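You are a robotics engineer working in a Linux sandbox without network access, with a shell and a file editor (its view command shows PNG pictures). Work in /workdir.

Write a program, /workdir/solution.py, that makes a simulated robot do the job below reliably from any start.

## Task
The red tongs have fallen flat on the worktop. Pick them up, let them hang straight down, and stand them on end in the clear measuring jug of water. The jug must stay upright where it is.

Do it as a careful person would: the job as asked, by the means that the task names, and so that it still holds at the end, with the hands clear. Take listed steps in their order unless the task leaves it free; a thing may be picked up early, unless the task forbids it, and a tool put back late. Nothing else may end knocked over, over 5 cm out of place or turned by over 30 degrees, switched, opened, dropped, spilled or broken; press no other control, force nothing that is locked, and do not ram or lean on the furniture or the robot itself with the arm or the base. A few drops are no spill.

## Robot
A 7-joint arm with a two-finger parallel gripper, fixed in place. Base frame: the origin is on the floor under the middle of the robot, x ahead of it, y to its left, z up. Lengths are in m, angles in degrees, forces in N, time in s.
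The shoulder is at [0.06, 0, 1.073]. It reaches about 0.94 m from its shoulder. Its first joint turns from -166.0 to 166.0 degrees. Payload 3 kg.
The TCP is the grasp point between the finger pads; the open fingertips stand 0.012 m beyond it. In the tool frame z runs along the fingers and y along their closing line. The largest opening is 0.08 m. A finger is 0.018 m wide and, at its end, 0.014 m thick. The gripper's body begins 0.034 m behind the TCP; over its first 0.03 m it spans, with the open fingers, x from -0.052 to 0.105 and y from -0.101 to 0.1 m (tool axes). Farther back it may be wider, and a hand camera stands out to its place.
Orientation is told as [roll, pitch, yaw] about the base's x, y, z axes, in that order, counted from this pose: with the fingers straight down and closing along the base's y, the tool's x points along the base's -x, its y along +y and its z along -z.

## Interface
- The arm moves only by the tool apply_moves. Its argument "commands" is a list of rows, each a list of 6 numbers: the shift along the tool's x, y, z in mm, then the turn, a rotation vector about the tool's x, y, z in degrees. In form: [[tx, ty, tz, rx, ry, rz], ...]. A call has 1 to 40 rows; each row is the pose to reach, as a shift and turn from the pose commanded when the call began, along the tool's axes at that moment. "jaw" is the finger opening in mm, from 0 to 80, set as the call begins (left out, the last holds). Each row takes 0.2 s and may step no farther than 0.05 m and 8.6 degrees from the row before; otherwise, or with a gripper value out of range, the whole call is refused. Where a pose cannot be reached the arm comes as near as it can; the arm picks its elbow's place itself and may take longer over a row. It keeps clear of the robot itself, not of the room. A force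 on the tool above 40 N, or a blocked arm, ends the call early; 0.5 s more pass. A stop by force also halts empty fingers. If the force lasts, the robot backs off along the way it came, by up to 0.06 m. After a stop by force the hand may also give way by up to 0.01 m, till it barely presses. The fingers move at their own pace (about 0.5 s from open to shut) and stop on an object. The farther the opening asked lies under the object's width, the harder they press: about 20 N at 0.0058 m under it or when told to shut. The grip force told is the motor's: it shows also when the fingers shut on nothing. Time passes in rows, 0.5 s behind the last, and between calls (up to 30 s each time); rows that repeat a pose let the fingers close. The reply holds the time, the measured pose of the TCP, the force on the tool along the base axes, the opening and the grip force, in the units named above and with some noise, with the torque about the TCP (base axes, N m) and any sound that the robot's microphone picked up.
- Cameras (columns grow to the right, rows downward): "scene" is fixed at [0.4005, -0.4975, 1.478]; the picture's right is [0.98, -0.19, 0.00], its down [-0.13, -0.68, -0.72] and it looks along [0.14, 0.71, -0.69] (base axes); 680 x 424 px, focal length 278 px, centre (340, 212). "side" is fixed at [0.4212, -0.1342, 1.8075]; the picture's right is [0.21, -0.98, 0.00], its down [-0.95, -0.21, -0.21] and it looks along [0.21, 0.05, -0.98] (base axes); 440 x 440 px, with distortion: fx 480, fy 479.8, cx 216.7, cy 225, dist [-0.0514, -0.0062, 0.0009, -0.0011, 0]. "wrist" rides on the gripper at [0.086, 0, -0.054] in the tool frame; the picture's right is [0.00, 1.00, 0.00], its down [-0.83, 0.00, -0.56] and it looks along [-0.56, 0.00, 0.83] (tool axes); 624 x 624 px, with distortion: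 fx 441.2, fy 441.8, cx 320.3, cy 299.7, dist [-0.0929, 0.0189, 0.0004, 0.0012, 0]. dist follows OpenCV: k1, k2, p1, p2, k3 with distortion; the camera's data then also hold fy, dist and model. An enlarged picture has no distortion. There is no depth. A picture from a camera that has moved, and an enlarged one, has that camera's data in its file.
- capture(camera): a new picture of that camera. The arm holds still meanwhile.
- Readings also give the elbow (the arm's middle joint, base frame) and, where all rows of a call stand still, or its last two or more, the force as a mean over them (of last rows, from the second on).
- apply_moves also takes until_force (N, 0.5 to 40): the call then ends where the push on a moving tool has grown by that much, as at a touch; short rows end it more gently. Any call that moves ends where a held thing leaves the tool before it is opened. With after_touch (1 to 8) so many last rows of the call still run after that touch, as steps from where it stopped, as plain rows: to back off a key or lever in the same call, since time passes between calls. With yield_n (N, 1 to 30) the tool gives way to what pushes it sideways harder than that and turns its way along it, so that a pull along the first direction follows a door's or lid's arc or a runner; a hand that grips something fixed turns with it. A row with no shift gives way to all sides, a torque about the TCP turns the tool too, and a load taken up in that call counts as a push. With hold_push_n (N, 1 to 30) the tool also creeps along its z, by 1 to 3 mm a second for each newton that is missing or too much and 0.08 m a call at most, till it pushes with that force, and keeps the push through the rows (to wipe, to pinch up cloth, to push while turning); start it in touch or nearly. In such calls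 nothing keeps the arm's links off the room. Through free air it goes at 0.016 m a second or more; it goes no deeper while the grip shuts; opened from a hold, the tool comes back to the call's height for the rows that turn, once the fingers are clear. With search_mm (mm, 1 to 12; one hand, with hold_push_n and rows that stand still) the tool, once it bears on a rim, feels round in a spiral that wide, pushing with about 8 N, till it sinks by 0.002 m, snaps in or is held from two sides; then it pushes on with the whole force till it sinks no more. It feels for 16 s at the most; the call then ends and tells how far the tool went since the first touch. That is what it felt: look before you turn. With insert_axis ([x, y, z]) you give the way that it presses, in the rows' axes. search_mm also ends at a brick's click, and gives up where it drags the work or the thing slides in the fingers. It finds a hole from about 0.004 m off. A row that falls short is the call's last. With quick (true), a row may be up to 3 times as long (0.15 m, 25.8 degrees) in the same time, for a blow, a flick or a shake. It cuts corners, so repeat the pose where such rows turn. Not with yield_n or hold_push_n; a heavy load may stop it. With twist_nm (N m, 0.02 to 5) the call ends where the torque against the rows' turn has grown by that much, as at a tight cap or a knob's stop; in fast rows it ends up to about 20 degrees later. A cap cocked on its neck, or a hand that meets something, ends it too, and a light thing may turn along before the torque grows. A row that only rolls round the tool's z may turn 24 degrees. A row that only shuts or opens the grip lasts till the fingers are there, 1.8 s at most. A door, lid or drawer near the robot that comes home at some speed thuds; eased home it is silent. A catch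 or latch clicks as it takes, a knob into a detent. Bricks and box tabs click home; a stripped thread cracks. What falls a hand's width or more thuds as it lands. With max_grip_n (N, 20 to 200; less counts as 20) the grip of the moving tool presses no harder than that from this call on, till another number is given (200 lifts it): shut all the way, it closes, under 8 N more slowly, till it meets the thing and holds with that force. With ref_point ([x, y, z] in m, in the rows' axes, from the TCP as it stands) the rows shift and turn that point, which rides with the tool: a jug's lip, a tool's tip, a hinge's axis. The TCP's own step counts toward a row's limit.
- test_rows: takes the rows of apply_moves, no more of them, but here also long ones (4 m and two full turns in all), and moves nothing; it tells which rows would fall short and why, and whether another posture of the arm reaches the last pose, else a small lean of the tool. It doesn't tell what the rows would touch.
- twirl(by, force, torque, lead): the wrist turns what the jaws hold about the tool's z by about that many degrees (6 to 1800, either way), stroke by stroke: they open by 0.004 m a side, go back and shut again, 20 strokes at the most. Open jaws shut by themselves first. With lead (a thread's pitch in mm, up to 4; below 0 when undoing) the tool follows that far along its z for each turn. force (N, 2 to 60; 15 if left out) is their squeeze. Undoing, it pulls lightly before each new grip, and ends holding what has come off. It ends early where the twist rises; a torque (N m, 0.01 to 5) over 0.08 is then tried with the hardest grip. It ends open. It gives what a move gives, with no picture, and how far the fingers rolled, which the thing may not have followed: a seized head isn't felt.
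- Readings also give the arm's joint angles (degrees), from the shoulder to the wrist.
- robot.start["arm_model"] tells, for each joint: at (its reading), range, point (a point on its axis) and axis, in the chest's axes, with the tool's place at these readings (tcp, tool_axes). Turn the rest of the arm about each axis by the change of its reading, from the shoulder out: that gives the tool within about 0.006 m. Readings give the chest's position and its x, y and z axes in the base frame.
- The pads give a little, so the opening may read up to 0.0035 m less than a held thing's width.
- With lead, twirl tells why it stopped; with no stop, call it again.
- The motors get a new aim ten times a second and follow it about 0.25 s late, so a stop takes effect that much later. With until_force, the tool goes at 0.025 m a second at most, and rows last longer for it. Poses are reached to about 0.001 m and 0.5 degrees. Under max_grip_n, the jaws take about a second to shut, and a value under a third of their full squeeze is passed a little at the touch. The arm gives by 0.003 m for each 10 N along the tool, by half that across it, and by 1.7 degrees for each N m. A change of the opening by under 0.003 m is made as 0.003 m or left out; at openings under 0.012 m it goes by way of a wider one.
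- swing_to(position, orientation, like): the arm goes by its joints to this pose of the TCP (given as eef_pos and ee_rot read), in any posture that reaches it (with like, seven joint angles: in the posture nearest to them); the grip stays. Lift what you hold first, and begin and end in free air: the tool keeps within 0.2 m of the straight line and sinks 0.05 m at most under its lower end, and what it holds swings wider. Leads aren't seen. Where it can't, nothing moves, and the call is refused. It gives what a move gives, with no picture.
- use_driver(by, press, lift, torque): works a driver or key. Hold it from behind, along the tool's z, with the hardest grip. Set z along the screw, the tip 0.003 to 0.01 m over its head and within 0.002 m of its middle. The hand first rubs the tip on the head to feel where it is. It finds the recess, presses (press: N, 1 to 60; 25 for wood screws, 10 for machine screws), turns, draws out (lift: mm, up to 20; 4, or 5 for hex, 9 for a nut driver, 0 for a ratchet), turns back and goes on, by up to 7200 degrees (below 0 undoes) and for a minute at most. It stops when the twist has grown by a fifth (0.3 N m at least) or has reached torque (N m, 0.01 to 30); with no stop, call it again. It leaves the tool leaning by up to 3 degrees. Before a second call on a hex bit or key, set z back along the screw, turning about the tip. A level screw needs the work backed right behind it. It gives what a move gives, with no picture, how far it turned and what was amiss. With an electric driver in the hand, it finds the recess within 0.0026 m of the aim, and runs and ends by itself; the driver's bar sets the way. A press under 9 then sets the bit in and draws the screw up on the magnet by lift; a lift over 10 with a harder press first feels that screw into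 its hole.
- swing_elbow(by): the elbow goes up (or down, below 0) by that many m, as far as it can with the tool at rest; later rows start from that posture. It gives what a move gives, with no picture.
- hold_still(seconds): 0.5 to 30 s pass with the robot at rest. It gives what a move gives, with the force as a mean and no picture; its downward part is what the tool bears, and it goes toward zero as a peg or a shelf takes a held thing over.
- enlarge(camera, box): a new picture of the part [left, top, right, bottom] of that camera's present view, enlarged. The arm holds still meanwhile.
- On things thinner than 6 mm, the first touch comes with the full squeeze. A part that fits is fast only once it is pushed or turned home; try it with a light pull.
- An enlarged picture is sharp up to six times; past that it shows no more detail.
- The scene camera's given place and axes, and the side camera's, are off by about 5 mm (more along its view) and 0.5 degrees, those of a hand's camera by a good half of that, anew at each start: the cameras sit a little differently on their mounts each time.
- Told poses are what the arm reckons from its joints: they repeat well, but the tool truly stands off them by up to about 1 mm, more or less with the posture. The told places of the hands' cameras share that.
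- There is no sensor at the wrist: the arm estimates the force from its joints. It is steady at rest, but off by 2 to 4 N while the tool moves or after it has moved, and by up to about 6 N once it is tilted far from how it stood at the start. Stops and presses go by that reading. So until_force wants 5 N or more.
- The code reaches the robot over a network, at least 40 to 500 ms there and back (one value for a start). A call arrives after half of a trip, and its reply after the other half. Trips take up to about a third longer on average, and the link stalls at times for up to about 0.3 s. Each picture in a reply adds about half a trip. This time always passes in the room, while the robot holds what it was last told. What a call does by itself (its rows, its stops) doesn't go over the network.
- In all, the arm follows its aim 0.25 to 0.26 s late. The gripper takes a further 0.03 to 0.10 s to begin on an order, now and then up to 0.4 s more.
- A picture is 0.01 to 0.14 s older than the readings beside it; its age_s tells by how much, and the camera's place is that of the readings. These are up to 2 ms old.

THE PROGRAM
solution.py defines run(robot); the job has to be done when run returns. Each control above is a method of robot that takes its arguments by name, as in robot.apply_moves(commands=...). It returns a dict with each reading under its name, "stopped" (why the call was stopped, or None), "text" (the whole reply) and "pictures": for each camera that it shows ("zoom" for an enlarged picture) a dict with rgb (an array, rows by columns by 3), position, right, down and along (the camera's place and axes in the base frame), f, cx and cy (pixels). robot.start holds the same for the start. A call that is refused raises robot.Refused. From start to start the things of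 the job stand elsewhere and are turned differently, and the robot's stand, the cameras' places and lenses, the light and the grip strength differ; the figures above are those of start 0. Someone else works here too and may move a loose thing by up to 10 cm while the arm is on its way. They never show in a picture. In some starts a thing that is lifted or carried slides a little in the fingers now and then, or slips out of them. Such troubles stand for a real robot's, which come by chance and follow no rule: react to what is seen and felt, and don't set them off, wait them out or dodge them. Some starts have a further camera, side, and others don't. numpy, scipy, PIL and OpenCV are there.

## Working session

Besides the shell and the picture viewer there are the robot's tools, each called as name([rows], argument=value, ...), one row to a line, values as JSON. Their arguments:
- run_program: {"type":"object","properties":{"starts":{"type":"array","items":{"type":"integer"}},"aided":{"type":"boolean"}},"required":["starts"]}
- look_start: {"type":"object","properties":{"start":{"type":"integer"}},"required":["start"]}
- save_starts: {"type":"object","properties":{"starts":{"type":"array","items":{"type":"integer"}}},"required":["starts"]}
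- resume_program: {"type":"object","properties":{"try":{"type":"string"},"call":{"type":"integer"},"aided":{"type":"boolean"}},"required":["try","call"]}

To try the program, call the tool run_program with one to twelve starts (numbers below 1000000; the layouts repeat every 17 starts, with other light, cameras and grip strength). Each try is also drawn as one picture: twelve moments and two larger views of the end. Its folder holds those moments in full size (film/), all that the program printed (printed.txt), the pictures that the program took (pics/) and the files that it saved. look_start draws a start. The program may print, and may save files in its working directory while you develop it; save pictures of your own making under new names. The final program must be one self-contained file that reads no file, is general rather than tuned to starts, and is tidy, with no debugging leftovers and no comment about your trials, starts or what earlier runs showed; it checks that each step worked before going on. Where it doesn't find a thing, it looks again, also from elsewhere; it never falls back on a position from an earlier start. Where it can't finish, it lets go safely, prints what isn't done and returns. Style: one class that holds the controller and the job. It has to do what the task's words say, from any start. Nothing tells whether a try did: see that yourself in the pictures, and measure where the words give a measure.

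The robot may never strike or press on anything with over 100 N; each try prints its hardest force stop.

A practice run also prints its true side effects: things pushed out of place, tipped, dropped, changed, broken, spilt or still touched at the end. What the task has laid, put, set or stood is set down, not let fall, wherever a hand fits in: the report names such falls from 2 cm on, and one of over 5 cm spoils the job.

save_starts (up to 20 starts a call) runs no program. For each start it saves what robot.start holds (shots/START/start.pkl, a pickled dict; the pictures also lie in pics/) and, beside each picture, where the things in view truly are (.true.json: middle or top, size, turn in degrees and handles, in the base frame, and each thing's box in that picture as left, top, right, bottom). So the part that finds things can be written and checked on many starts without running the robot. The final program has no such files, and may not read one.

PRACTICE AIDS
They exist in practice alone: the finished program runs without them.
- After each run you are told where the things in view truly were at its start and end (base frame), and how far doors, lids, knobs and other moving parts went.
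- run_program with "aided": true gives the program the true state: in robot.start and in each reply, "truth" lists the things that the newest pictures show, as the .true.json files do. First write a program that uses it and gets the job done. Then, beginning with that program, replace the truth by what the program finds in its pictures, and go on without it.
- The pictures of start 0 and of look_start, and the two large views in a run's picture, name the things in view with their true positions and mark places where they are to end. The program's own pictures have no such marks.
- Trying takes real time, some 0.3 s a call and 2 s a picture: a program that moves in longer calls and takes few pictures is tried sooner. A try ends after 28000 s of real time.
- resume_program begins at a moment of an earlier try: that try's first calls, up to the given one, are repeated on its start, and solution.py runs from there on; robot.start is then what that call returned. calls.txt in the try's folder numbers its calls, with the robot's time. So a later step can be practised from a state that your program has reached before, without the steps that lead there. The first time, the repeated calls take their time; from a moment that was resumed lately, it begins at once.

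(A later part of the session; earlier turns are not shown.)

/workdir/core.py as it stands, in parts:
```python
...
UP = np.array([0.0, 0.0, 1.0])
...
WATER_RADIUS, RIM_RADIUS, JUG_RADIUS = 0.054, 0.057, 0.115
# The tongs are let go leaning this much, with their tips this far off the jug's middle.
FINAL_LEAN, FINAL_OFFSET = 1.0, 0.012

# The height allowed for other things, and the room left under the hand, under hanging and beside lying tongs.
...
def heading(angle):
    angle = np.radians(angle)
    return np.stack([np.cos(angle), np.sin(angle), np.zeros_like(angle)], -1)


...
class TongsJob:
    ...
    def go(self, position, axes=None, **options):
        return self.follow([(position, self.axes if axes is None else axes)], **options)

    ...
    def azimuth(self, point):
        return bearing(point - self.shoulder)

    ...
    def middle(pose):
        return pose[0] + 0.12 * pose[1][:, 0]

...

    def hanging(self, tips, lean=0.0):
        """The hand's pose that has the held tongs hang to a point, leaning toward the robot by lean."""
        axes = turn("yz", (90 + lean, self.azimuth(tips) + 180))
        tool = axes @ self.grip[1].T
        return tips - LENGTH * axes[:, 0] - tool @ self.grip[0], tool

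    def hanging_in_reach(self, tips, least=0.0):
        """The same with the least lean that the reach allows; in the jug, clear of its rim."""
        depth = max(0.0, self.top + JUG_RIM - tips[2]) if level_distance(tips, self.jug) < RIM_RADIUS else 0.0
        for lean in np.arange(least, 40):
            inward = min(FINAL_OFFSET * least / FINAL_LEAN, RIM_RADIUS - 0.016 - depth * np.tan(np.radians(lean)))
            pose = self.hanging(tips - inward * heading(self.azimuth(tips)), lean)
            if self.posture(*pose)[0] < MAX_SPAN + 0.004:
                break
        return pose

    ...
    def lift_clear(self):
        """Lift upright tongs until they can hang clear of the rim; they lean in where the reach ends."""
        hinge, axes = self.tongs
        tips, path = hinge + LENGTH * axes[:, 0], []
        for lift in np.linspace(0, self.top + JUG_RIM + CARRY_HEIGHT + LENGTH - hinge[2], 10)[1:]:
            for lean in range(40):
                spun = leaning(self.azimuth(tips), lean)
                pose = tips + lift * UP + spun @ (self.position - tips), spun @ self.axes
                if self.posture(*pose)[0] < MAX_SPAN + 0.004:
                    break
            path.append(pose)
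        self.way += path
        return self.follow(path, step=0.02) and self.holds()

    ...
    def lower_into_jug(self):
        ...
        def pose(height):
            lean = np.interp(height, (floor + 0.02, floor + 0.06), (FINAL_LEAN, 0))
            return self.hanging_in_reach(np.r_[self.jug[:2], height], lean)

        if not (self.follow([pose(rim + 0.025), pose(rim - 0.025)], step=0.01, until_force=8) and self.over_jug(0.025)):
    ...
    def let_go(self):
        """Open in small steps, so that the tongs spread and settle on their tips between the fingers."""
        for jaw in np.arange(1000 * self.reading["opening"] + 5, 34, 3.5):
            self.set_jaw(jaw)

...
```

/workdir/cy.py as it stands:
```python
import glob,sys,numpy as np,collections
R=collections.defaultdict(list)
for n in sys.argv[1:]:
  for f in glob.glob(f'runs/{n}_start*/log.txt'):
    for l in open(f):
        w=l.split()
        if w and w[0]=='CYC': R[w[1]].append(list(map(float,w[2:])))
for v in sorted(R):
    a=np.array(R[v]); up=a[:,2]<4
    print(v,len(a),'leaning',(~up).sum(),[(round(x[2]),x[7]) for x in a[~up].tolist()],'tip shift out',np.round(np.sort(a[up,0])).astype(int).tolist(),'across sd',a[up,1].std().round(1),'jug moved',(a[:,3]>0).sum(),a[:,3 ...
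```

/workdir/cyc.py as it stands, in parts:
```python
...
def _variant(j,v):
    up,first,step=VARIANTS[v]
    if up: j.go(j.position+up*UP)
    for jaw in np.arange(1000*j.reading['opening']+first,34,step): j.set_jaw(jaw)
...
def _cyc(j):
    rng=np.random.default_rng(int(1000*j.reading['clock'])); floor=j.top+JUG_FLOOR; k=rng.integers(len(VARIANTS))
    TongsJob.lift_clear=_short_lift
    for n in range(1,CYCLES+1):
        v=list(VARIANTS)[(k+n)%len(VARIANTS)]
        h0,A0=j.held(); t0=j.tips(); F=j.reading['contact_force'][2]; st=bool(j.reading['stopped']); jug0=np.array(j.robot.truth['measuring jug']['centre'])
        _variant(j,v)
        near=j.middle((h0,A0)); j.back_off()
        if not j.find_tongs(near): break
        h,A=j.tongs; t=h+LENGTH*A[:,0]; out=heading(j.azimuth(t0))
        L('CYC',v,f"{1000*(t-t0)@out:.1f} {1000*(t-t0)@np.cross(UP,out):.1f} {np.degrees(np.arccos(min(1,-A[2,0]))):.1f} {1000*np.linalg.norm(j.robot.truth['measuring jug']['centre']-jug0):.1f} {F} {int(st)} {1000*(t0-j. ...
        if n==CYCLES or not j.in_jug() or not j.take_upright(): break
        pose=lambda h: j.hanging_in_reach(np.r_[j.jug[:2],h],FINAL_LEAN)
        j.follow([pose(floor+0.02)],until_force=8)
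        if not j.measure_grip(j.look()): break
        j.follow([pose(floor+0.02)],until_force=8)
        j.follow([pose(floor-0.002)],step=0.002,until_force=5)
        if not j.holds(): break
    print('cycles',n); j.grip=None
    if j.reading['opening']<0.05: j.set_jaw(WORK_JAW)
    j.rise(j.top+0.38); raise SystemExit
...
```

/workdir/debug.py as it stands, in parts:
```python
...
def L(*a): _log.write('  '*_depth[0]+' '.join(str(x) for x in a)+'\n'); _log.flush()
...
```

```bash
cd /workdir && grep CYC runs/084_start*/log.txt | sed 's/runs.084_start//; s/.log.txt: *CYC//' | sort -k2,2 -k3,3n | paste - - 
```

```text
102016 A 2.9 -0.8 0.1 0.0 3.3 1 -13.6 0.00	340 A 3.6 1.8 0.1 0.0 2.1 1 -13.1 0.00
357 A 4.2 2.0 0.1 1.0 1.3 1 -8.5 0.00	340 A 8.8 5.3 0.2 1.0 2.0 1 -10.3 0.00
357 A 9.9 4.2 0.2 0.0 0.7 1 -10.8 0.00	102009 A 11.2 -1.6 0.1 0.0 1.3 1 -11.9 0.00
343 A 12.3 6.4 0.1 1.0 0.4 1 -13.0 0.00	102009 A 12.5 -4.1 0.2 0.0 -0.1 1 -14.1 0.00
102010 A 12.5 0.1 0.1 1.4 2.6 1 -12.2 0.00	102012 A 13.0 5.3 0.3 0.0 0.1 1 -13.5 0.00
102012 A 13.3 3.0 0.2 0.0 1.1 1 -12.0 0.00	343 A 21.6 1.6 0.2 1.0 0.0 1 -11.5 0.00
102010 A 27.1 -0.5 23.8 1.0 2.0 1 -12.6 -0.40	343 B -1.5 1.9 0.1 0.0 0.3 1 -10.9 0.00
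102009 B -0.3 -1.9 0.0 0.0 1.6 1 -12.9 0.00	102009 B 0.7 1.5 21.5 1.0 0.6 1 -11.4 0.36
102012 B 1.2 -0.8 0.2 0.0 0.9 1 -13.7 -0.00	102010 B 1.4 -1.7 0.1 0.0 2.0 1 -11.1 0.00
102012 B 1.5 2.5 0.2 0.0 0.8 1 -11.2 -0.00	340 B 1.8 -0.6 0.1 0.0 0.5 1 -11.6 0.00
102010 B 3.1 11.8 0.1 0.0 -0.6 0 -3.7 -0.00	85019 B 3.4 1.5 0.2 0.0 0.1 1 -13.2 0.00
357 B 3.7 2.1 0.1 0.0 1.4 1 -16.3 0.00	357 B 4.8 -4.0 0.1 0.0 2.5 1 -12.7 0.00
102016 B 8.4 -4.1 0.1 1.0 2.5 1 -13.0 -0.00	343 B 16.9 2.4 0.2 0.0 -0.1 1 -15.0 0.00
340 B 26.4 -3.0 25.0 3.2 1.8 1 -9.6 -0.42	340 C -7.0 18.7 0.2 0.0 0.0 0 1.5 0.00
343 C -0.9 0.6 0.1 0.0 -0.1 1 -12.2 0.00	343 C -0.4 1.1 0.0 0.0 0.3 1 -12.4 0.00
357 C 0.4 -1.3 0.1 0.0 1.2 1 -12.3 0.00	102010 C 0.6 0.2 0.1 0.0 1.7 1 -11.6 0.00
102012 C 2.0 1.7 0.2 0.0 1.2 1 -11.0 0.00	102009 C 2.8 0.1 0.0 0.0 1.5 1 -11.6 -0.00
102010 C 2.9 -0.9 0.1 0.0 0.6 1 -12.9 0.00	357 C 4.4 -3.2 0.1 0.0 0.9 1 -12.3 0.00
340 C 4.8 0.7 0.2 0.0 2.2 1 -13.5 0.00	85019 C 5.3 1.8 0.3 0.0 0.0 1 -17.7 0.00
102009 C 10.3 1.7 0.2 1.0 1.0 1 -13.2 0.00	102012 C 16.7 0.7 0.2 2.2 1.0 1 -10.7 0.00
```

```bash
cd /workdir && python - <<'E'
s=open('cyc.py').read()
s=s.replace("up,first,step=VARIANTS[v]","up,first,step,_=VARIANTS[v]")
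s=s.replace("""        v=list(VARIANTS)[(k+n)%len(VARIANTS)]
        h0""","""        v=list(VARIANTS)[(k+n)%len(VARIANTS)]; nxt=list(VARIANTS)[(k+n+1)%len(VARIANTS)]
        h0""")
s=s.replace("h],FINAL_LEAN)","h],VARIANTS[nxt][3])").replace("L('CYC',v,","L('CYC',v if n>1 else 'first'+v,")
open('cyc.py','w').write(s)
E
(cat core.py debug.py; echo "CYCLES=9; VARIANTS={'D':(0.002,3.2,3.2,0.0),'E':(0,5,3.5,0.0),'F':(0.004,3.2,3.2,0.0),'G':(0.004,3.2,3.2,1.0)}"; cat cyc.py) > solution.py
```

```text
(no output)
```

run_program(starts=[340,357,343,102009,102010,102012,102007,102008], aided=true)

```text
start 340: the program ran to its end; ended at 391 s after 265 calls; force stops 0; side effects: none; picture: runs/085_start340/film.png
truly, at the start (base frame, m): tongs middle [0.751, 0.059, 0.915], turned 71.0 degrees
truly, at the end (base frame, m): tongs middle [0.607, -0.296, 1.039], turned -125.0 degrees; measuring jug middle [0.631, -0.286, 0.972], turned 5.0 degrees
truly, parts that move: kitchen scale tare button slides from 0 (shut) to 2 (open) mm: -0 at the start, -0 to -0 on the way, -0 at the end
cycles 5

start 357: the program ran to its end; ended at 586 s after 398 calls; force stops 0; side effects: none; picture: runs/085_start357/film.png
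truly, at the start (base frame, m): tongs middle [0.751, 0.059, 0.915], turned 71.0 degrees
truly, at the end (base frame, m): tongs middle [0.607, -0.298, 1.039], turned -126.0 degrees; measuring jug middle [0.631, -0.287, 0.972], turned 5.0 degrees
truly, parts that move: kitchen scale tare button slides from 0 (shut) to 2 (open) mm: -0 at the start, -0 to -0 on the way, -0 at the end
cycles 9

start 343: the program ran to its end; ended at 524 s after 398 calls; force stops 0; side effects: none; picture: runs/085_start343/film.png
truly, at the start (base frame, m): tongs middle [0.757, 0.138, 0.915], turned 91.0 degrees; measuring jug middle [0.698, -0.152, 0.972], turned -125.0 degrees
truly, at the end (base frame, m): tongs middle [0.704, -0.151, 1.039], turned -103.0 degrees; measuring jug middle [0.697, -0.153, 0.972], turned -125.0 degrees
truly, parts that move: kitchen scale tare button slides from 0 (shut) to 2 (open) mm: -0 at the start, -0 to -0 on the way, -0 at the end
cycles 9

start 102009: the program ran to its end; ended at 518 s after 393 calls; force stops 0; side effects: none; picture: runs/085_start102009/film.png
truly, at the start (base frame, m): tongs middle [0.796, 0.291, 0.915], turned -75.0 degrees
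truly, at the end (base frame, m): tongs middle [0.76, -0.13, 1.039], turned -95.0 degrees; measuring jug middle [0.776, -0.134, 0.972], turned -80.0 degrees
truly, parts that move: kitchen scale tare button slides from 0 (shut) to 2 (open) mm: -0 at the start, -0 to -0 on the way, -0 at the end
cycles 9

start 102010: the program ran to its end; ended at 581 s after 412 calls; force stops 0; side effects: none; picture: runs/085_start102010/film.png
truly, at the start (base frame, m): tongs middle [0.269, 0.476, 0.915], turned -80.0 degrees; measuring jug middle [0.593, 0.45, 0.972], turned -127.0 degrees; kitchen scale middle [0.679, 0.156, 0.909], turned -41.0 degrees; kitchen scale tare button middle [0.664, 0.055, 0.919], slid to -0.0 (shut 0.0, open 0.002); pepper bowl middle [0.385, 0.657, 0.937], turned -45.0 degrees
truly, at the end (base frame, m): tongs middle [0.605, 0.442, 1.039], turned -32.0 degrees; lid middle [0.849, 0.41, 1.167], turned -25.0 degrees; measuring jug middle [0.593, 0.45, 0.972], turned -128.0 degrees; sunflower oil bottle middle [0.849, 0.41, 1.036], turned -25.0 degrees; kitchen scale middle [0.679, 0.156, 0.909], turned -41.0 degrees
truly, parts that move: kitchen scale tare button slides from 0 (shut) to 2 (open) mm: -0 at the start, -0 to -0 on the way, -0 at the end; dial turns from 0 (shut) to 355 (open) degrees: 0 at the start, 0 to 0 on the way, 0 at the end
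cycles 9

start 102012: the program ran to its end; ended at 552 s after 387 calls; force stops 0; side effects: none; picture: runs/085_start102012/film.png
truly, at the start (base frame, m): tongs middle [0.663, 0.109, 0.915], turned 117.0 degrees
truly, at the end (base frame, m): tongs middle [0.812, -0.217, 1.039], turned -93.0 degrees; measuring jug middle [0.801, -0.214, 0.972], turned -141.0 degrees; kitchen scale tare button middle [0.758, -0.481, 0.919], slid to -0.0 (shut 0.0, open 0.002); kitchen scale middle [0.84, -0.42, 0.909], turned -86.0 degrees
truly, parts that move: kitchen scale tare button slides from 0 (shut) to 2 (open) mm: -0 at the start, -0 to -0 on the way, -0 at the end; top pan unit pan drawer slides from 0 (shut) to 475 (open) mm: 0 at the start, 0 to 0 on the way, 0 at the end
cycles 9

start 102007: the program ran to its end; ended at 613 s after 395 calls; force stops 0; side effects: none; picture: runs/085_start102007/film.png
truly, at the start (base frame, m): tongs middle [0.725, 0.27, 0.915], turned -89.0 degrees
truly, at the end (base frame, m): tongs middle [0.753, -0.291, 1.039], turned -119.0 degrees; measuring jug middle [0.746, -0.287, 0.972], turned -124.0 degrees
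truly, parts that move: kitchen scale tare button slides from 0 (shut) to 2 (open) mm: -0 at the start, -0 to -0 on the way, -0 at the end; top pan unit pan drawer slides from 0 (shut) to 475 (open) mm: 0 at the start, 0 to 0 on the way, 0 at the end
cycles 9

start 102008: the program ran to its end; ended at 603 s after 414 calls; force stops 0; side effects: none; picture: runs/085_start102008/film.png
truly, at the start (base frame, m): tongs middle [0.717, 0.23, 0.915], turned -177.0 degrees; measuring jug top [0.889, -0.268, 0.904], turned 83.0 degrees
truly, at the end (base frame, m): tongs middle [0.893, -0.288, 1.039], turned -128.0 degrees; measuring jug middle [0.89, -0.254, 0.972], turned 83.0 degrees; kitchen scale middle [0.84, -0.52, 0.909], turned -86.0 degrees; lid middle [1.14, -0.46, 1.167], turned -70.0 degrees; kitchen scale tare button middle [0.758, -0.581, 0.919], slid to -0.0 (shut 0.0, open 0.002)
truly, parts that move: kitchen scale tare button slides from 0 (shut) to 2 (open) mm: -0 at the start, -0 to -0 on the way, -0 at the end; top pan unit pan drawer slides from 0 (shut) to 475 (open) mm: 0 at the start, 0 to 0 on the way, 0 at the end
cycles 9
```

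```bash
cd /workdir && cp core_v7.py solution.py; python cy.py 085
```

```text
D 15 leaning 0 [] tip shift out [-1, -1, 0, 0, 0, 1, 1, 2, 2, 2, 2, 2, 3, 4, 5] across sd 3.5 jug moved 1 1.0 off 1.2
E 15 leaning 0 [] tip shift out [-14, -9, -7, -6, -4, -2, -2, -1, -1, 0, 1, 1, 2, 4, 11] across sd 3.1 jug moved 9 2.0 off -0.3
F 15 leaning 0 [] tip shift out [0, 1, 1, 2, 2, 2, 2, 2, 3, 3, 3, 4, 4, 5, 5] across sd 2.1 jug moved 0 0.0 off 0.6
G 15 leaning 0 [] tip shift out [-1, 0, 0, 1, 2, 2, 2, 3, 3, 4, 4, 4, 8, 8, 12] across sd 2.9 jug moved 0 0.0 off -13.0
firstD 2 leaning 0 [] tip shift out [6, 9] across sd 0.2 jug moved 1 1.0 off -14.6
firstE 2 leaning 0 [] tip shift out [0, 13] across sd 0.4 jug moved 2 1.0 off -12.2
firstF 1 leaning 0 [] tip shift out [1] across sd 0.0 jug moved 0 0.0 off -16.2
firstG 3 leaning 0 [] tip shift out [2, 6, 6] across sd 1.3 jug moved 0 0.0 off -14.1
```

```bash
cd /workdir && python - <<'E'
s=open('core.py').read()
def rep(a,b):
    global s
    assert s.count(a)==1,a
    s=s.replace(a,b)
rep("""# The tongs are let go leaning this much, with their tips this far off the jug's middle.
FINAL_LEAN, FINAL_OFFSET = 1.0, 0.012
""","""# The tips' room over the jug's floor while they spread, and the steps (mm) in which the jaws open then.
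RELEASE_ROOM, RELEASE_STEP = 0.004, 3.2
""")
rep("def hanging_in_reach(self, tips, least=0.0):","def hanging_in_reach(self, tips):")
rep("""        for lean in np.arange(least, 40):
            inward = min(FINAL_OFFSET * least / FINAL_LEAN, RIM_RADIUS - 0.016 - depth * np.tan(np.radians(lean)))
            pose = self.hanging(tips - inward * heading(self.azimuth(tips)), lean)
""","""        for lean in range(40):
            outward = max(0.0, depth * np.tan(np.radians(lean)) + 0.016 - RIM_RADIUS)
            pose = self.hanging(tips + outward * heading(self.azimuth(tips)), lean)
""")
rep("def hanging(self, tips, lean=0.0):","def hanging(self, tips, lean):")
rep("""            lean = np.interp(height, (floor + 0.02, floor + 0.06), (FINAL_LEAN, 0))
            return self.hanging_in_reach(np.r_[self.jug[:2], height], lean)
""","""            return self.hanging_in_reach(np.r_[self.jug[:2], height])
""")
rep('''        """Open in small steps, so that the tongs spread and settle on their tips between the fingers."""
        for jaw in np.arange(1000 * self.reading["opening"] + 5, 34, 3.5):
''','''        """Take the load off the tips and open in small steps, so that the tongs spread gently and settle."""
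        self.go(self.position + RELEASE_ROOM * UP)
        for jaw in np.arange(1000 * self.reading["opening"] + RELEASE_STEP, 34, RELEASE_STEP):
''')
open('core.py','w').write(s)
E
grep -n 'FINAL_\|self.hanging(' core.py; awk 'length>120' core.py; cp core.py core_v8.py; cp core.py solution.py; python -c "import solution"
```

```text
830:            pose = self.hanging(tips + outward * heading(self.azimuth(tips)), lean)
```

run_program(starts=[119000,119001,119002,119003,119004,119005,119006,119007,119008,119009,119010,119011])

```text
start 119000: the program ran to its end; ended at 180 s after 108 calls; force stops 0; side effects: none; picture: runs/086_start119000/film.png
truly, at the start (base frame, m): tongs middle [0.751, 0.059, 0.915], turned 71.0 degrees
truly, at the end (base frame, m): tongs middle [0.608, -0.3, 1.039], turned -128.0 degrees; measuring jug middle [0.632, -0.286, 0.972], turned 5.0 degrees
truly, parts that move: kitchen scale tare button slides from 0 (shut) to 2 (open) mm: -0 at the start, -0 to -0 on the way, -0 at the end
Done: the tongs stand in the jug.

start 119001: the program ran to its end; ended at 168 s after 109 calls; force stops 0; side effects: none; picture: runs/086_start119001/film.png
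truly, at the start (base frame, m): tongs middle [0.158, 0.72, 0.915], turned -45.0 degrees; kitchen scale tare button middle [0.664, 0.125, 0.919], slid to -0.0 (shut 0.0, open 0.002); kitchen scale middle [0.679, 0.226, 0.909], turned -41.0 degrees; measuring jug middle [0.624, 0.483, 0.972], turned 26.0 degrees
truly, at the end (base frame, m): tongs middle [0.618, 0.465, 1.039], turned -61.0 degrees; measuring jug middle [0.624, 0.483, 0.972], turned 25.0 degrees; sunflower oil bottle middle [0.849, 0.481, 1.036], turned -25.0 degrees; kitchen scale middle [0.679, 0.226, 0.909], turned -41.0 degrees; kitchen scale tare button middle [0.664, 0.125, 0.919], slid to -0.0 (shut 0.0, open 0.002)
truly, parts that move: kitchen scale tare button slides from 0 (shut) to 2 (open) mm: -0 at the start, -0 to -0 on the way, -0 at the end; dial turns from 0 (shut) to 355 (open) degrees: 0 at the start, 0 to 0 on the way, 0 at the end
Done: the tongs stand in the jug.

start 119002: the program ran to its end; ended at 195 s after 108 calls; force stops 0; side effects: none; picture: runs/086_start119002/film.png
truly, at the start (base frame, m): tongs middle [0.642, 0.253, 0.915], turned -45.0 degrees; measuring jug middle [0.685, -0.151, 0.972], turned 154.0 degrees
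truly, at the end (base frame, m): tongs middle [0.693, -0.171, 1.039], turned -94.0 degrees; measuring jug middle [0.685, -0.151, 0.972], turned 154.0 degrees
truly, parts that move: kitchen scale tare button slides from 0 (shut) to 2 (open) mm: -0 at the start, -0 to -0 on the way, -0 at the end; right middle cupboard door turns from 0 (shut) to 108 (open) degrees: 0 at the start, 0 to 0 on the way, 0 at the end
Done: the tongs stand in the jug.

start 119003: the program ran to its end; ended at 261 s after 153 calls; force stops 0; side effects: none; picture: runs/086_start119003/film.png
truly, at the start (base frame, m): tongs middle [0.757, 0.138, 0.915], turned 91.0 degrees; measuring jug middle [0.698, -0.152, 0.972], turned -125.0 degrees
truly, at the end (base frame, m): tongs middle [0.7, -0.155, 1.039], turned -98.0 degrees; measuring jug middle [0.698, -0.152, 0.972], turned -125.0 degrees
truly, parts that move: kitchen scale tare button slides from 0 (shut) to 2 (open) mm: -0 at the start, -0 to -0 on the way, -0 at the end
Done: the tongs stand in the jug.

start 119004: the program ran to its end; ended at 216 s after 136 calls; force stops 0; side effects: none; picture: runs/086_start119004/film.png
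truly, at the start (base frame, m): tongs middle [0.686, 0.157, 0.915], turned -146.0 degrees; measuring jug middle [0.765, -0.18, 0.972], turned -112.0 degrees
truly, at the end (base frame, m): tongs middle [0.765, -0.184, 1.039], turned -104.0 degrees; measuring jug middle [0.765, -0.18, 0.972], turned -112.0 degrees
truly, parts that move: kitchen scale tare button slides from 0 (shut) to 2 (open) mm: -0 at the start, -0 to -0 on the way, -0 at the end
The tongs slipped out of the fingers; I look for them again.
Done: the tongs stand in the jug.

start 119005: the program ran to its end; ended at 185 s after 110 calls; force stops 0; side effects: none; picture: runs/086_start119005/film.png
truly, at the start (base frame, m): tongs middle [0.023, 0.67, 0.915], turned -33.0 degrees; measuring jug middle [0.493, 0.547, 0.972], turned 175.0 degrees; pepper bowl middle [0.314, 0.798, 0.937], turned -45.0 degrees; stock cube middle [0.264, 0.838, 0.923], turned -45.0 degrees
truly, at the end (base frame, m): tongs middle [0.52, 0.537, 1.039], turned -37.0 degrees; measuring jug middle [0.493, 0.547, 0.972], turned 175.0 degrees; sunflower oil bottle middle [0.778, 0.552, 1.036], turned -25.0 degrees; kitchen scale middle [0.608, 0.297, 0.909], turned -41.0 degrees; kitchen scale tare button middle [0.593, 0.196, 0.919], slid to -0.0 (shut 0.0, open 0.002)
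truly, parts that move: kitchen scale tare button slides from 0 (shut) to 2 (open) mm: -0 at the start, -0 to -0 on the way, -0 at the end; dial turns from 0 (shut) to 355 (open) degrees: 0 at the start, 0 to 0 on the way, 0 at the end
Done: the tongs stand in the jug.

start 119006: the program ran to its end; ended at 242 s after 128 calls; force stops 0; side effects: none; picture: runs/086_start119006/film.png
truly, at the start (base frame, m): tongs middle [0.726, 0.074, 0.915], turned -156.0 degrees
truly, at the end (base frame, m): tongs middle [0.737, -0.252, 1.039], turned -102.0 degrees; measuring jug middle [0.731, -0.239, 0.972], turned -162.0 degrees
truly, parts that move: kitchen scale tare button slides from 0 (shut) to 2 (open) mm: -0 at the start, -0 to -0 on the way, -0 at the end
Done: the tongs stand in the jug.

start 119007: the program ran to its end; ended at 210 s after 127 calls; force stops 0; side effects: none; picture: runs/086_start119007/film.png
truly, at the start (base frame, m): tongs middle [0.725, 0.27, 0.915], turned -89.0 degrees
truly, at the end (base frame, m): tongs middle [0.743, -0.285, 1.039], turned -109.0 degrees; measuring jug middle [0.747, -0.289, 0.972], turned -124.0 degrees
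truly, parts that move: kitchen scale tare button slides from 0 (shut) to 2 (open) mm: -0 at the start, -0 to -0 on the way, -0 at the end
Done: the tongs stand in the jug.

start 119008: the program ran to its end; ended at 680 s after 413 calls; force stops 0; side effects: none; picture: runs/086_start119008/film.png
truly, at the start (base frame, m): tongs middle [0.717, 0.23, 0.915], turned -177.0 degrees
truly, at the end (base frame, m): tongs middle [0.884, -0.282, 1.039], turned -109.0 degrees; measuring jug middle [0.891, -0.253, 0.972], turned 83.0 degrees; kitchen scale middle [0.84, -0.52, 0.909], turned -86.0 degrees; lid middle [1.14, -0.46, 1.167], turned -70.0 degrees; kitchen scale tare button middle [0.758, -0.581, 0.919], slid to -0.0 (shut 0.0, open 0.002)
truly, parts that move: kitchen scale tare button slides from 0 (shut) to 2 (open) mm: -0 at the start, -0 to -0 on the way, -0 at the end
The tongs slipped out of the fingers; I look for them again.
The tongs slipped out of the fingers; I look for them again.
The tongs slipped out of the fingers; I look for them again.
The tongs slipped out of the fingers; I look for them again.
The tongs slipped out of the fingers; I look for them again.
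The tongs slipped out of the fingers; I look for them again.
The tongs slipped out of the fingers; I look for them again.
The tongs slipped out of the fingers; I look for them again.
Done: the tongs stand in the jug.

start 119009: the program ran to its end; ended at 196 s after 109 calls; force stops 0; side effects: none; picture: runs/086_start119009/film.png
truly, at the start (base frame, m): tongs middle [0.796, 0.291, 0.915], turned -75.0 degrees; measuring jug middle [0.776, -0.132, 0.972], turned -79.0 degrees; kitchen scale tare button middle [0.758, -0.481, 0.919], slid to -0.0 (shut 0.0, open 0.002)
truly, at the end (base frame, m): tongs middle [0.769, -0.133, 1.039], turned -106.0 degrees; measuring jug middle [0.776, -0.132, 0.972], turned -79.0 degrees
truly, parts that move: kitchen scale tare button slides from 0 (shut) to 2 (open) mm: -0 at the start, -0 to -0 on the way, -0 at the end
Done: the tongs stand in the jug.

start 119010: the program ran to its end; ended at 198 s after 109 calls; force stops 0; side effects: none; picture: runs/086_start119010/film.png
truly, at the start (base frame, m): tongs middle [0.269, 0.476, 0.915], turned -80.0 degrees; measuring jug middle [0.593, 0.45, 0.972], turned -127.0 degrees; pepper bowl middle [0.385, 0.657, 0.937], turned -45.0 degrees; oil bowl middle [0.467, 0.688, 0.937], turned -45.0 degrees; stock cube middle [0.335, 0.696, 0.923], turned -45.0 degrees; kitchen scale middle [0.679, 0.156, 0.909], turned -41.0 degrees; paprika bowl middle [0.381, 0.745, 0.937], turned -45.0 degrees; lid middle [0.849, 0.41, 1.167], turned -25.0 degrees
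truly, at the end (base frame, m): tongs middle [0.614, 0.448, 1.039], turned -42.0 degrees; lid middle [0.849, 0.41, 1.167], turned -25.0 degrees; measuring jug middle [0.593, 0.45, 0.972], turned -127.0 degrees; sunflower oil bottle middle [0.849, 0.41, 1.036], turned -25.0 degrees; kitchen scale middle [0.679, 0.156, 0.909], turned -41.0 degrees; air fryer temperature dial middle [0.985, 0.243, 1.13], turned to 0.0 degrees (shut 0.0, open 270.0)
truly, parts that move: air fryer temperature dial turns from 0 (shut) to 270 (open) degrees: 0 at the start, 0 to 0 on the way, 0 at the end; kitchen scale tare button slides from 0 (shut) to 2 (open) mm: -0 at the start, -0 to -0 on the way, -0 at the end; dial turns from 0 (shut) to 355 (open) degrees: 0 at the start, 0 to 0 on the way, 0 at the end
Done: the tongs stand in the jug.

start 119011: the program ran to its end; ended at 149 s after 86 calls; force stops 0; side effects: none; picture: runs/086_start119011/film.png
truly, at the start (base frame, m): tongs middle [0.665, 0.122, 0.915], turned 135.0 degrees; measuring jug middle [0.62, -0.183, 0.972], turned 42.0 degrees; kitchen scale tare button middle [0.658, -0.481, 0.919], slid to -0.0 (shut 0.0, open 0.002); kitchen scale middle [0.74, -0.42, 0.909], turned -86.0 degrees
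truly, at the end (base frame, m): tongs middle [0.603, -0.208, 1.039], turned -117.0 degrees; measuring jug middle [0.62, -0.183, 0.972], turned 42.0 degrees
truly, parts that move: kitchen scale tare button slides from 0 (shut) to 2 (open) mm: -0 at the start, -0 to -0 on the way, -0 at the end
Done: the tongs stand in the jug.
```

run_program(starts=[136012,136013,136014,136015,136016,136017,136018,136019,136020,136021,136022,136023])

```text
start 136012: the program ran to its end; ended at 327 s after 223 calls; force stops 0; side effects: none; picture: runs/087_start136012/film.png
truly, at the start (base frame, m): tongs middle [0.663, 0.109, 0.915], turned 117.0 degrees; measuring jug top [0.813, -0.202, 0.904], turned -141.0 degrees; measuring jug middle [0.802, -0.211, 0.972], turned -141.0 degrees
truly, at the end (base frame, m): tongs middle [0.807, -0.217, 1.039], turned -97.0 degrees; measuring jug top [0.813, -0.202, 0.904], turned -141.0 degrees; measuring jug middle [0.802, -0.211, 0.972], turned -141.0 degrees; kitchen scale tare button middle [0.758, -0.481, 0.919], slid to -0.0 (shut 0.0, open 0.002); kitchen scale middle [0.84, -0.42, 0.909], turned -86.0 degrees
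truly, parts that move: right middle cupboard door turns from 0 (shut) to 108 (open) degrees: 0 at the start, 0 to 0 on the way, 0 at the end; kitchen scale tare button slides from 0 (shut) to 2 (open) mm: -0 at the start, -0 to -0 on the way, -0 at the end; top pan unit pan drawer slides from 0 (shut) to 475 (open) mm: 0 at the start, 0 to 0 on the way, 0 at the end
The tongs slipped out of the fingers; I look for them again.
The tongs slipped out of the fingers; I look for them again.
The tongs slipped out of the fingers; I look for them again.
The tongs slipped out of the fingers; I look for them again.
Done: the tongs stand in the jug.

start 136013: the program ran to its end; ended at 171 s after 108 calls; force stops 0; side effects: none; picture: runs/087_start136013/film.png
truly, at the start (base frame, m): tongs middle [0.635, 0.29, 0.913], turned -46.0 degrees; measuring jug middle [0.652, -0.216, 0.972], turned 103.0 degrees
truly, at the end (base frame, m): tongs middle [0.648, -0.244, 1.039], turned -103.0 degrees; measuring jug middle [0.652, -0.216, 0.972], turned 103.0 degrees
truly, parts that move: kitchen scale tare button slides from 0 (shut) to 2 (open) mm: -0 at the start, -0 to -0 on the way, -0 at the end; right middle cupboard door turns from 0 (shut) to 108 (open) degrees: 0 at the start, 0 to 0 on the way, 0 at the end; top pan unit pan drawer slides from 0 (shut) to 475 (open) mm: 0 at the start, 0 to 0 on the way, 0 at the end
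Done: the tongs stand in the jug.

start 136014: the program ran to its end; ended at 217 s after 114 calls; force stops 0; side effects: none; picture: runs/087_start136014/film.png
truly, at the start (base frame, m): tongs middle [0.789, 0.249, 0.915], turned -62.0 degrees
truly, at the end (base frame, m): tongs middle [0.895, -0.161, 1.039], turned -110.0 degrees; measuring jug middle [0.914, -0.143, 0.972], turned 15.0 degrees; lid middle [1.14, -0.41, 1.167], turned -70.0 degrees; kitchen scale middle [0.84, -0.47, 0.909], turned -86.0 degrees
Done: the tongs stand in the jug.

start 136015: the program ran to its end; ended at 372 s after 226 calls; force stops 0; side effects: none; picture: runs/087_start136015/film.png
truly, at the start (base frame, m): tongs middle [0.704, 0.28, 0.915], turned -86.0 degrees; measuring jug middle [0.653, -0.275, 0.972], turned -15.0 degrees; kitchen scale tare button middle [0.658, -0.581, 0.919], slid to -0.0 (shut 0.0, open 0.002)
truly, at the end (base frame, m): tongs middle [0.634, -0.283, 1.039], turned -128.0 degrees; measuring jug middle [0.653, -0.275, 0.972], turned -15.0 degrees
truly, parts that move: kitchen scale tare button slides from 0 (shut) to 2 (open) mm: -0 at the start, -0 to -0 on the way, -0 at the end
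The tongs slipped out of the fingers; I look for them again.
The tongs slipped out of the fingers; I look for them again.
Done: the tongs stand in the jug.

start 136016: the program ran to its end; ended at 472 s after 297 calls; force stops 0; side effects: none; picture: runs/087_start136016/film.png
truly, at the start (base frame, m): tongs middle [0.621, 0.422, 0.915], turned -87.0 degrees
truly, at the end (base frame, m): tongs middle [0.685, 0.122, 1.039], turned -83.0 degrees; measuring jug middle [0.686, 0.149, 0.972], turned 75.0 degrees; pepper bowl middle [0.887, 0.092, 0.937], turned -90.0 degrees
truly, parts that move: kitchen scale tare button slides from 0 (shut) to 2 (open) mm: -0 at the start, -0 to -0 on the way, -0 at the end; left middle cupboard door turns from 0 (shut) to 108 (open) degrees: 0 at the start, 0 to 0 on the way, 0 at the end
The tongs slipped out of the fingers; I look for them again.
The tongs slipped out of the fingers; I look for them again.
The tongs slipped out of the fingers; I look for them again.
The tongs slipped out of the fingers; I look for them again.
The tongs slipped out of the fingers; I look for them again.
Done: the tongs stand in the jug.

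start 136017: the program ran to its end; ended at 404 s after 245 calls; force stops 0; side effects: none; picture: runs/087_start136017/film.png
truly, at the start (base frame, m): tongs middle [0.751, 0.059, 0.915], turned 71.0 degrees; measuring jug middle [0.632, -0.286, 0.972], turned 5.0 degrees
truly, at the end (base frame, m): tongs middle [0.614, -0.297, 1.039], turned -129.0 degrees; measuring jug middle [0.632, -0.286, 0.972], turned 5.0 degrees
truly, parts that move: kitchen scale tare button slides from 0 (shut) to 2 (open) mm: -0 at the start, -0 to -0 on the way, -0 at the end; top pan unit pan drawer slides from 0 (shut) to 475 (open) mm: 0 at the start, 0 to 0 on the way, 0 at the end
The tongs slipped out of the fingers; I look for them again.
The tongs slipped out of the fingers; I look for them again.
Done: the tongs stand in the jug.

start 136018: the program ran to its end; ended at 173 s after 110 calls; force stops 0; side effects: none; picture: runs/087_start136018/film.png
truly, at the start (base frame, m): tongs middle [0.158, 0.72, 0.915], turned -45.0 degrees; measuring jug middle [0.624, 0.483, 0.972], turned 26.0 degrees; kitchen scale middle [0.679, 0.226, 0.909], turned -41.0 degrees; kitchen scale tare button middle [0.664, 0.125, 0.919], slid to -0.0 (shut 0.0, open 0.002)
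truly, at the end (base frame, m): tongs middle [0.62, 0.464, 1.039], turned -61.0 degrees; lid middle [0.849, 0.481, 1.167], turned -25.0 degrees; measuring jug middle [0.624, 0.483, 0.972], turned 25.0 degrees; sunflower oil bottle middle [0.849, 0.481, 1.036], turned -25.0 degrees; kitchen scale middle [0.679, 0.226, 0.909], turned -41.0 degrees; air fryer temperature dial middle [0.985, 0.313, 1.13], turned to 0.0 degrees (shut 0.0, open 270.0); kitchen scale tare button middle [0.664, 0.125, 0.919], slid to -0.0 (shut 0.0, open 0.002)
truly, parts that move: kitchen scale tare button slides from 0 (shut) to 2 (open) mm: -0 at the start, -0 to -0 on the way, -0 at the end; air fryer temperature dial turns from 0 (shut) to 270 (open) degrees: 0 at the start, 0 to 0 on the way, 0 at the end; air fryer timer dial turns from 0 (shut) to 270 (open) degrees: 0 at the start, 0 to 0 on the way, 0 at the end; dial turns from 0 (shut) to 355 (open) degrees: 0 at the start, 0 to 0 on the way, 0 at the end
Done: the tongs stand in the jug.

start 136019: the program ran to its end; ended at 380 s after 220 calls; force stops 0; side effects: none; picture: runs/087_start136019/film.png
truly, at the start (base frame, m): tongs middle [0.642, 0.253, 0.915], turned -45.0 degrees; measuring jug middle [0.685, -0.151, 0.972], turned 154.0 degrees
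truly, at the end (base frame, m): tongs middle [0.695, -0.17, 1.039], turned -99.0 degrees; measuring jug middle [0.685, -0.151, 0.972], turned 154.0 degrees
truly, parts that move: kitchen scale tare button slides from 0 (shut) to 2 (open) mm: -0 at the start, -0 to -0 on the way, -0 at the end; right middle cupboard door turns from 0 (shut) to 108 (open) degrees: 0 at the start, 0 to 0 on the way, 0 at the end
The tongs slipped out of the fingers; I look for them again.
The tongs slipped out of the fingers; I look for them again.
The tongs slipped out of the fingers; I look for them again.
Done: the tongs stand in the jug.

start 136020: the program ran to its end; ended at 203 s after 108 calls; force stops 0; side effects: none; picture: runs/087_start136020/film.png
truly, at the start (base frame, m): tongs middle [0.757, 0.138, 0.915], turned 91.0 degrees; measuring jug top [0.706, -0.14, 0.904], turned -125.0 degrees
truly, at the end (base frame, m): tongs middle [0.701, -0.155, 1.039], turned -99.0 degrees; measuring jug middle [0.698, -0.152, 0.972], turned -125.0 degrees
truly, parts that move: kitchen scale tare button slides from 0 (shut) to 2 (open) mm: -0 at the start, -0 to -0 on the way, -0 at the end
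Done: the tongs stand in the jug.

start 136021: the program ran to its end; ended at 233 s after 154 calls; force stops 0; side effects: none; picture: runs/087_start136021/film.png
truly, at the start (base frame, m): tongs middle [0.686, 0.156, 0.915], turned -146.0 degrees; measuring jug middle [0.765, -0.18, 0.972], turned -112.0 degrees
truly, at the end (base frame, m): tongs middle [0.768, -0.18, 1.039], turned -103.0 degrees; measuring jug middle [0.765, -0.18, 0.972], turned -112.0 degrees
truly, parts that move: kitchen scale tare button slides from 0 (shut) to 2 (open) mm: -0 at the start, -0 to -0 on the way, -0 at the end; right middle cupboard door turns from 0 (shut) to 108 (open) degrees: 0 at the start, 0 to 0 on the way, 0 at the end
Done: the tongs stand in the jug.

start 136022: the program ran to its end; ended at 234 s after 128 calls; force stops 0; side effects: none; picture: runs/087_start136022/film.png
truly, at the start (base frame, m): tongs middle [0.023, 0.67, 0.915], turned -33.0 degrees; measuring jug middle [0.493, 0.547, 0.972], turned 175.0 degrees; pepper bowl middle [0.314, 0.798, 0.937], turned -45.0 degrees; stock cube middle [0.264, 0.838, 0.923], turned -45.0 degrees
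truly, at the end (base frame, m): tongs middle [0.515, 0.535, 1.039], turned -33.0 degrees; measuring jug middle [0.493, 0.547, 0.972], turned 175.0 degrees; sunflower oil bottle middle [0.778, 0.552, 1.036], turned -25.0 degrees; kitchen scale middle [0.608, 0.297, 0.909], turned -41.0 degrees; kitchen scale tare button middle [0.593, 0.196, 0.919], slid to -0.0 (shut 0.0, open 0.002)
truly, parts that move: kitchen scale tare button slides from 0 (shut) to 2 (open) mm: -0 at the start, -0 to -0 on the way, -0 at the end; dial turns from 0 (shut) to 355 (open) degrees: 0 at the start, 0 to 0 on the way, 0 at the end
Done: the tongs stand in the jug.

start 136023: the program ran to its end; ended at 250 s after 154 calls; force stops 0; side effects: none; picture: runs/087_start136023/film.png
truly, at the start (base frame, m): tongs middle [0.726, 0.074, 0.915], turned -156.0 degrees; measuring jug middle [0.731, -0.24, 0.972], turned -162.0 degrees
truly, at the end (base frame, m): tongs middle [0.739, -0.248, 1.039], turned -101.0 degrees; measuring jug middle [0.731, -0.24, 0.972], turned -162.0 degrees
truly, parts that move: right middle cupboard door turns from 0 (shut) to 108 (open) degrees: 0 at the start, 0 to 0 on the way, 0 at the end; kitchen scale tare button slides from 0 (shut) to 2 (open) mm: -0 at the start, -0 to -0 on the way, -0 at the end
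Done: the tongs stand in the jug.
```

View /workdir/runs/087_start136020/film.png

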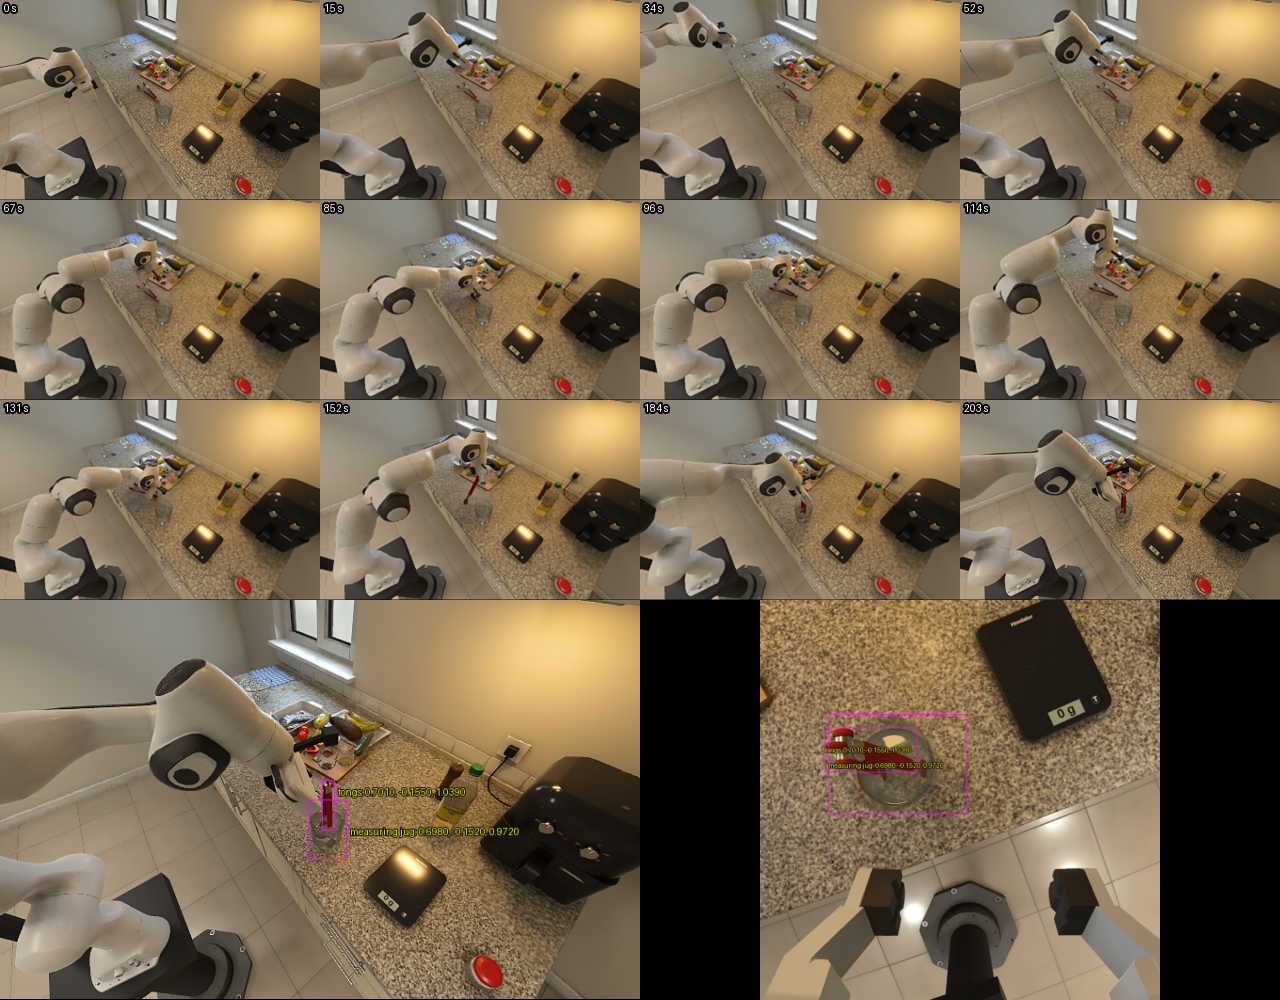

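```bash
cd /workdir && cmp solution.py core_v8.py && cmp solution.py runs/087_start136023/solution.py && echo "final file = tested file"; for d in runs/086_start* runs/087_start*; do grep -c slipped $d/printed.txt; done | sort -n | uniq -c
```

```text
final file = tested file
     17 0
      1 1
      2 2
      1 3
      1 4
      1 5
      1 8
```

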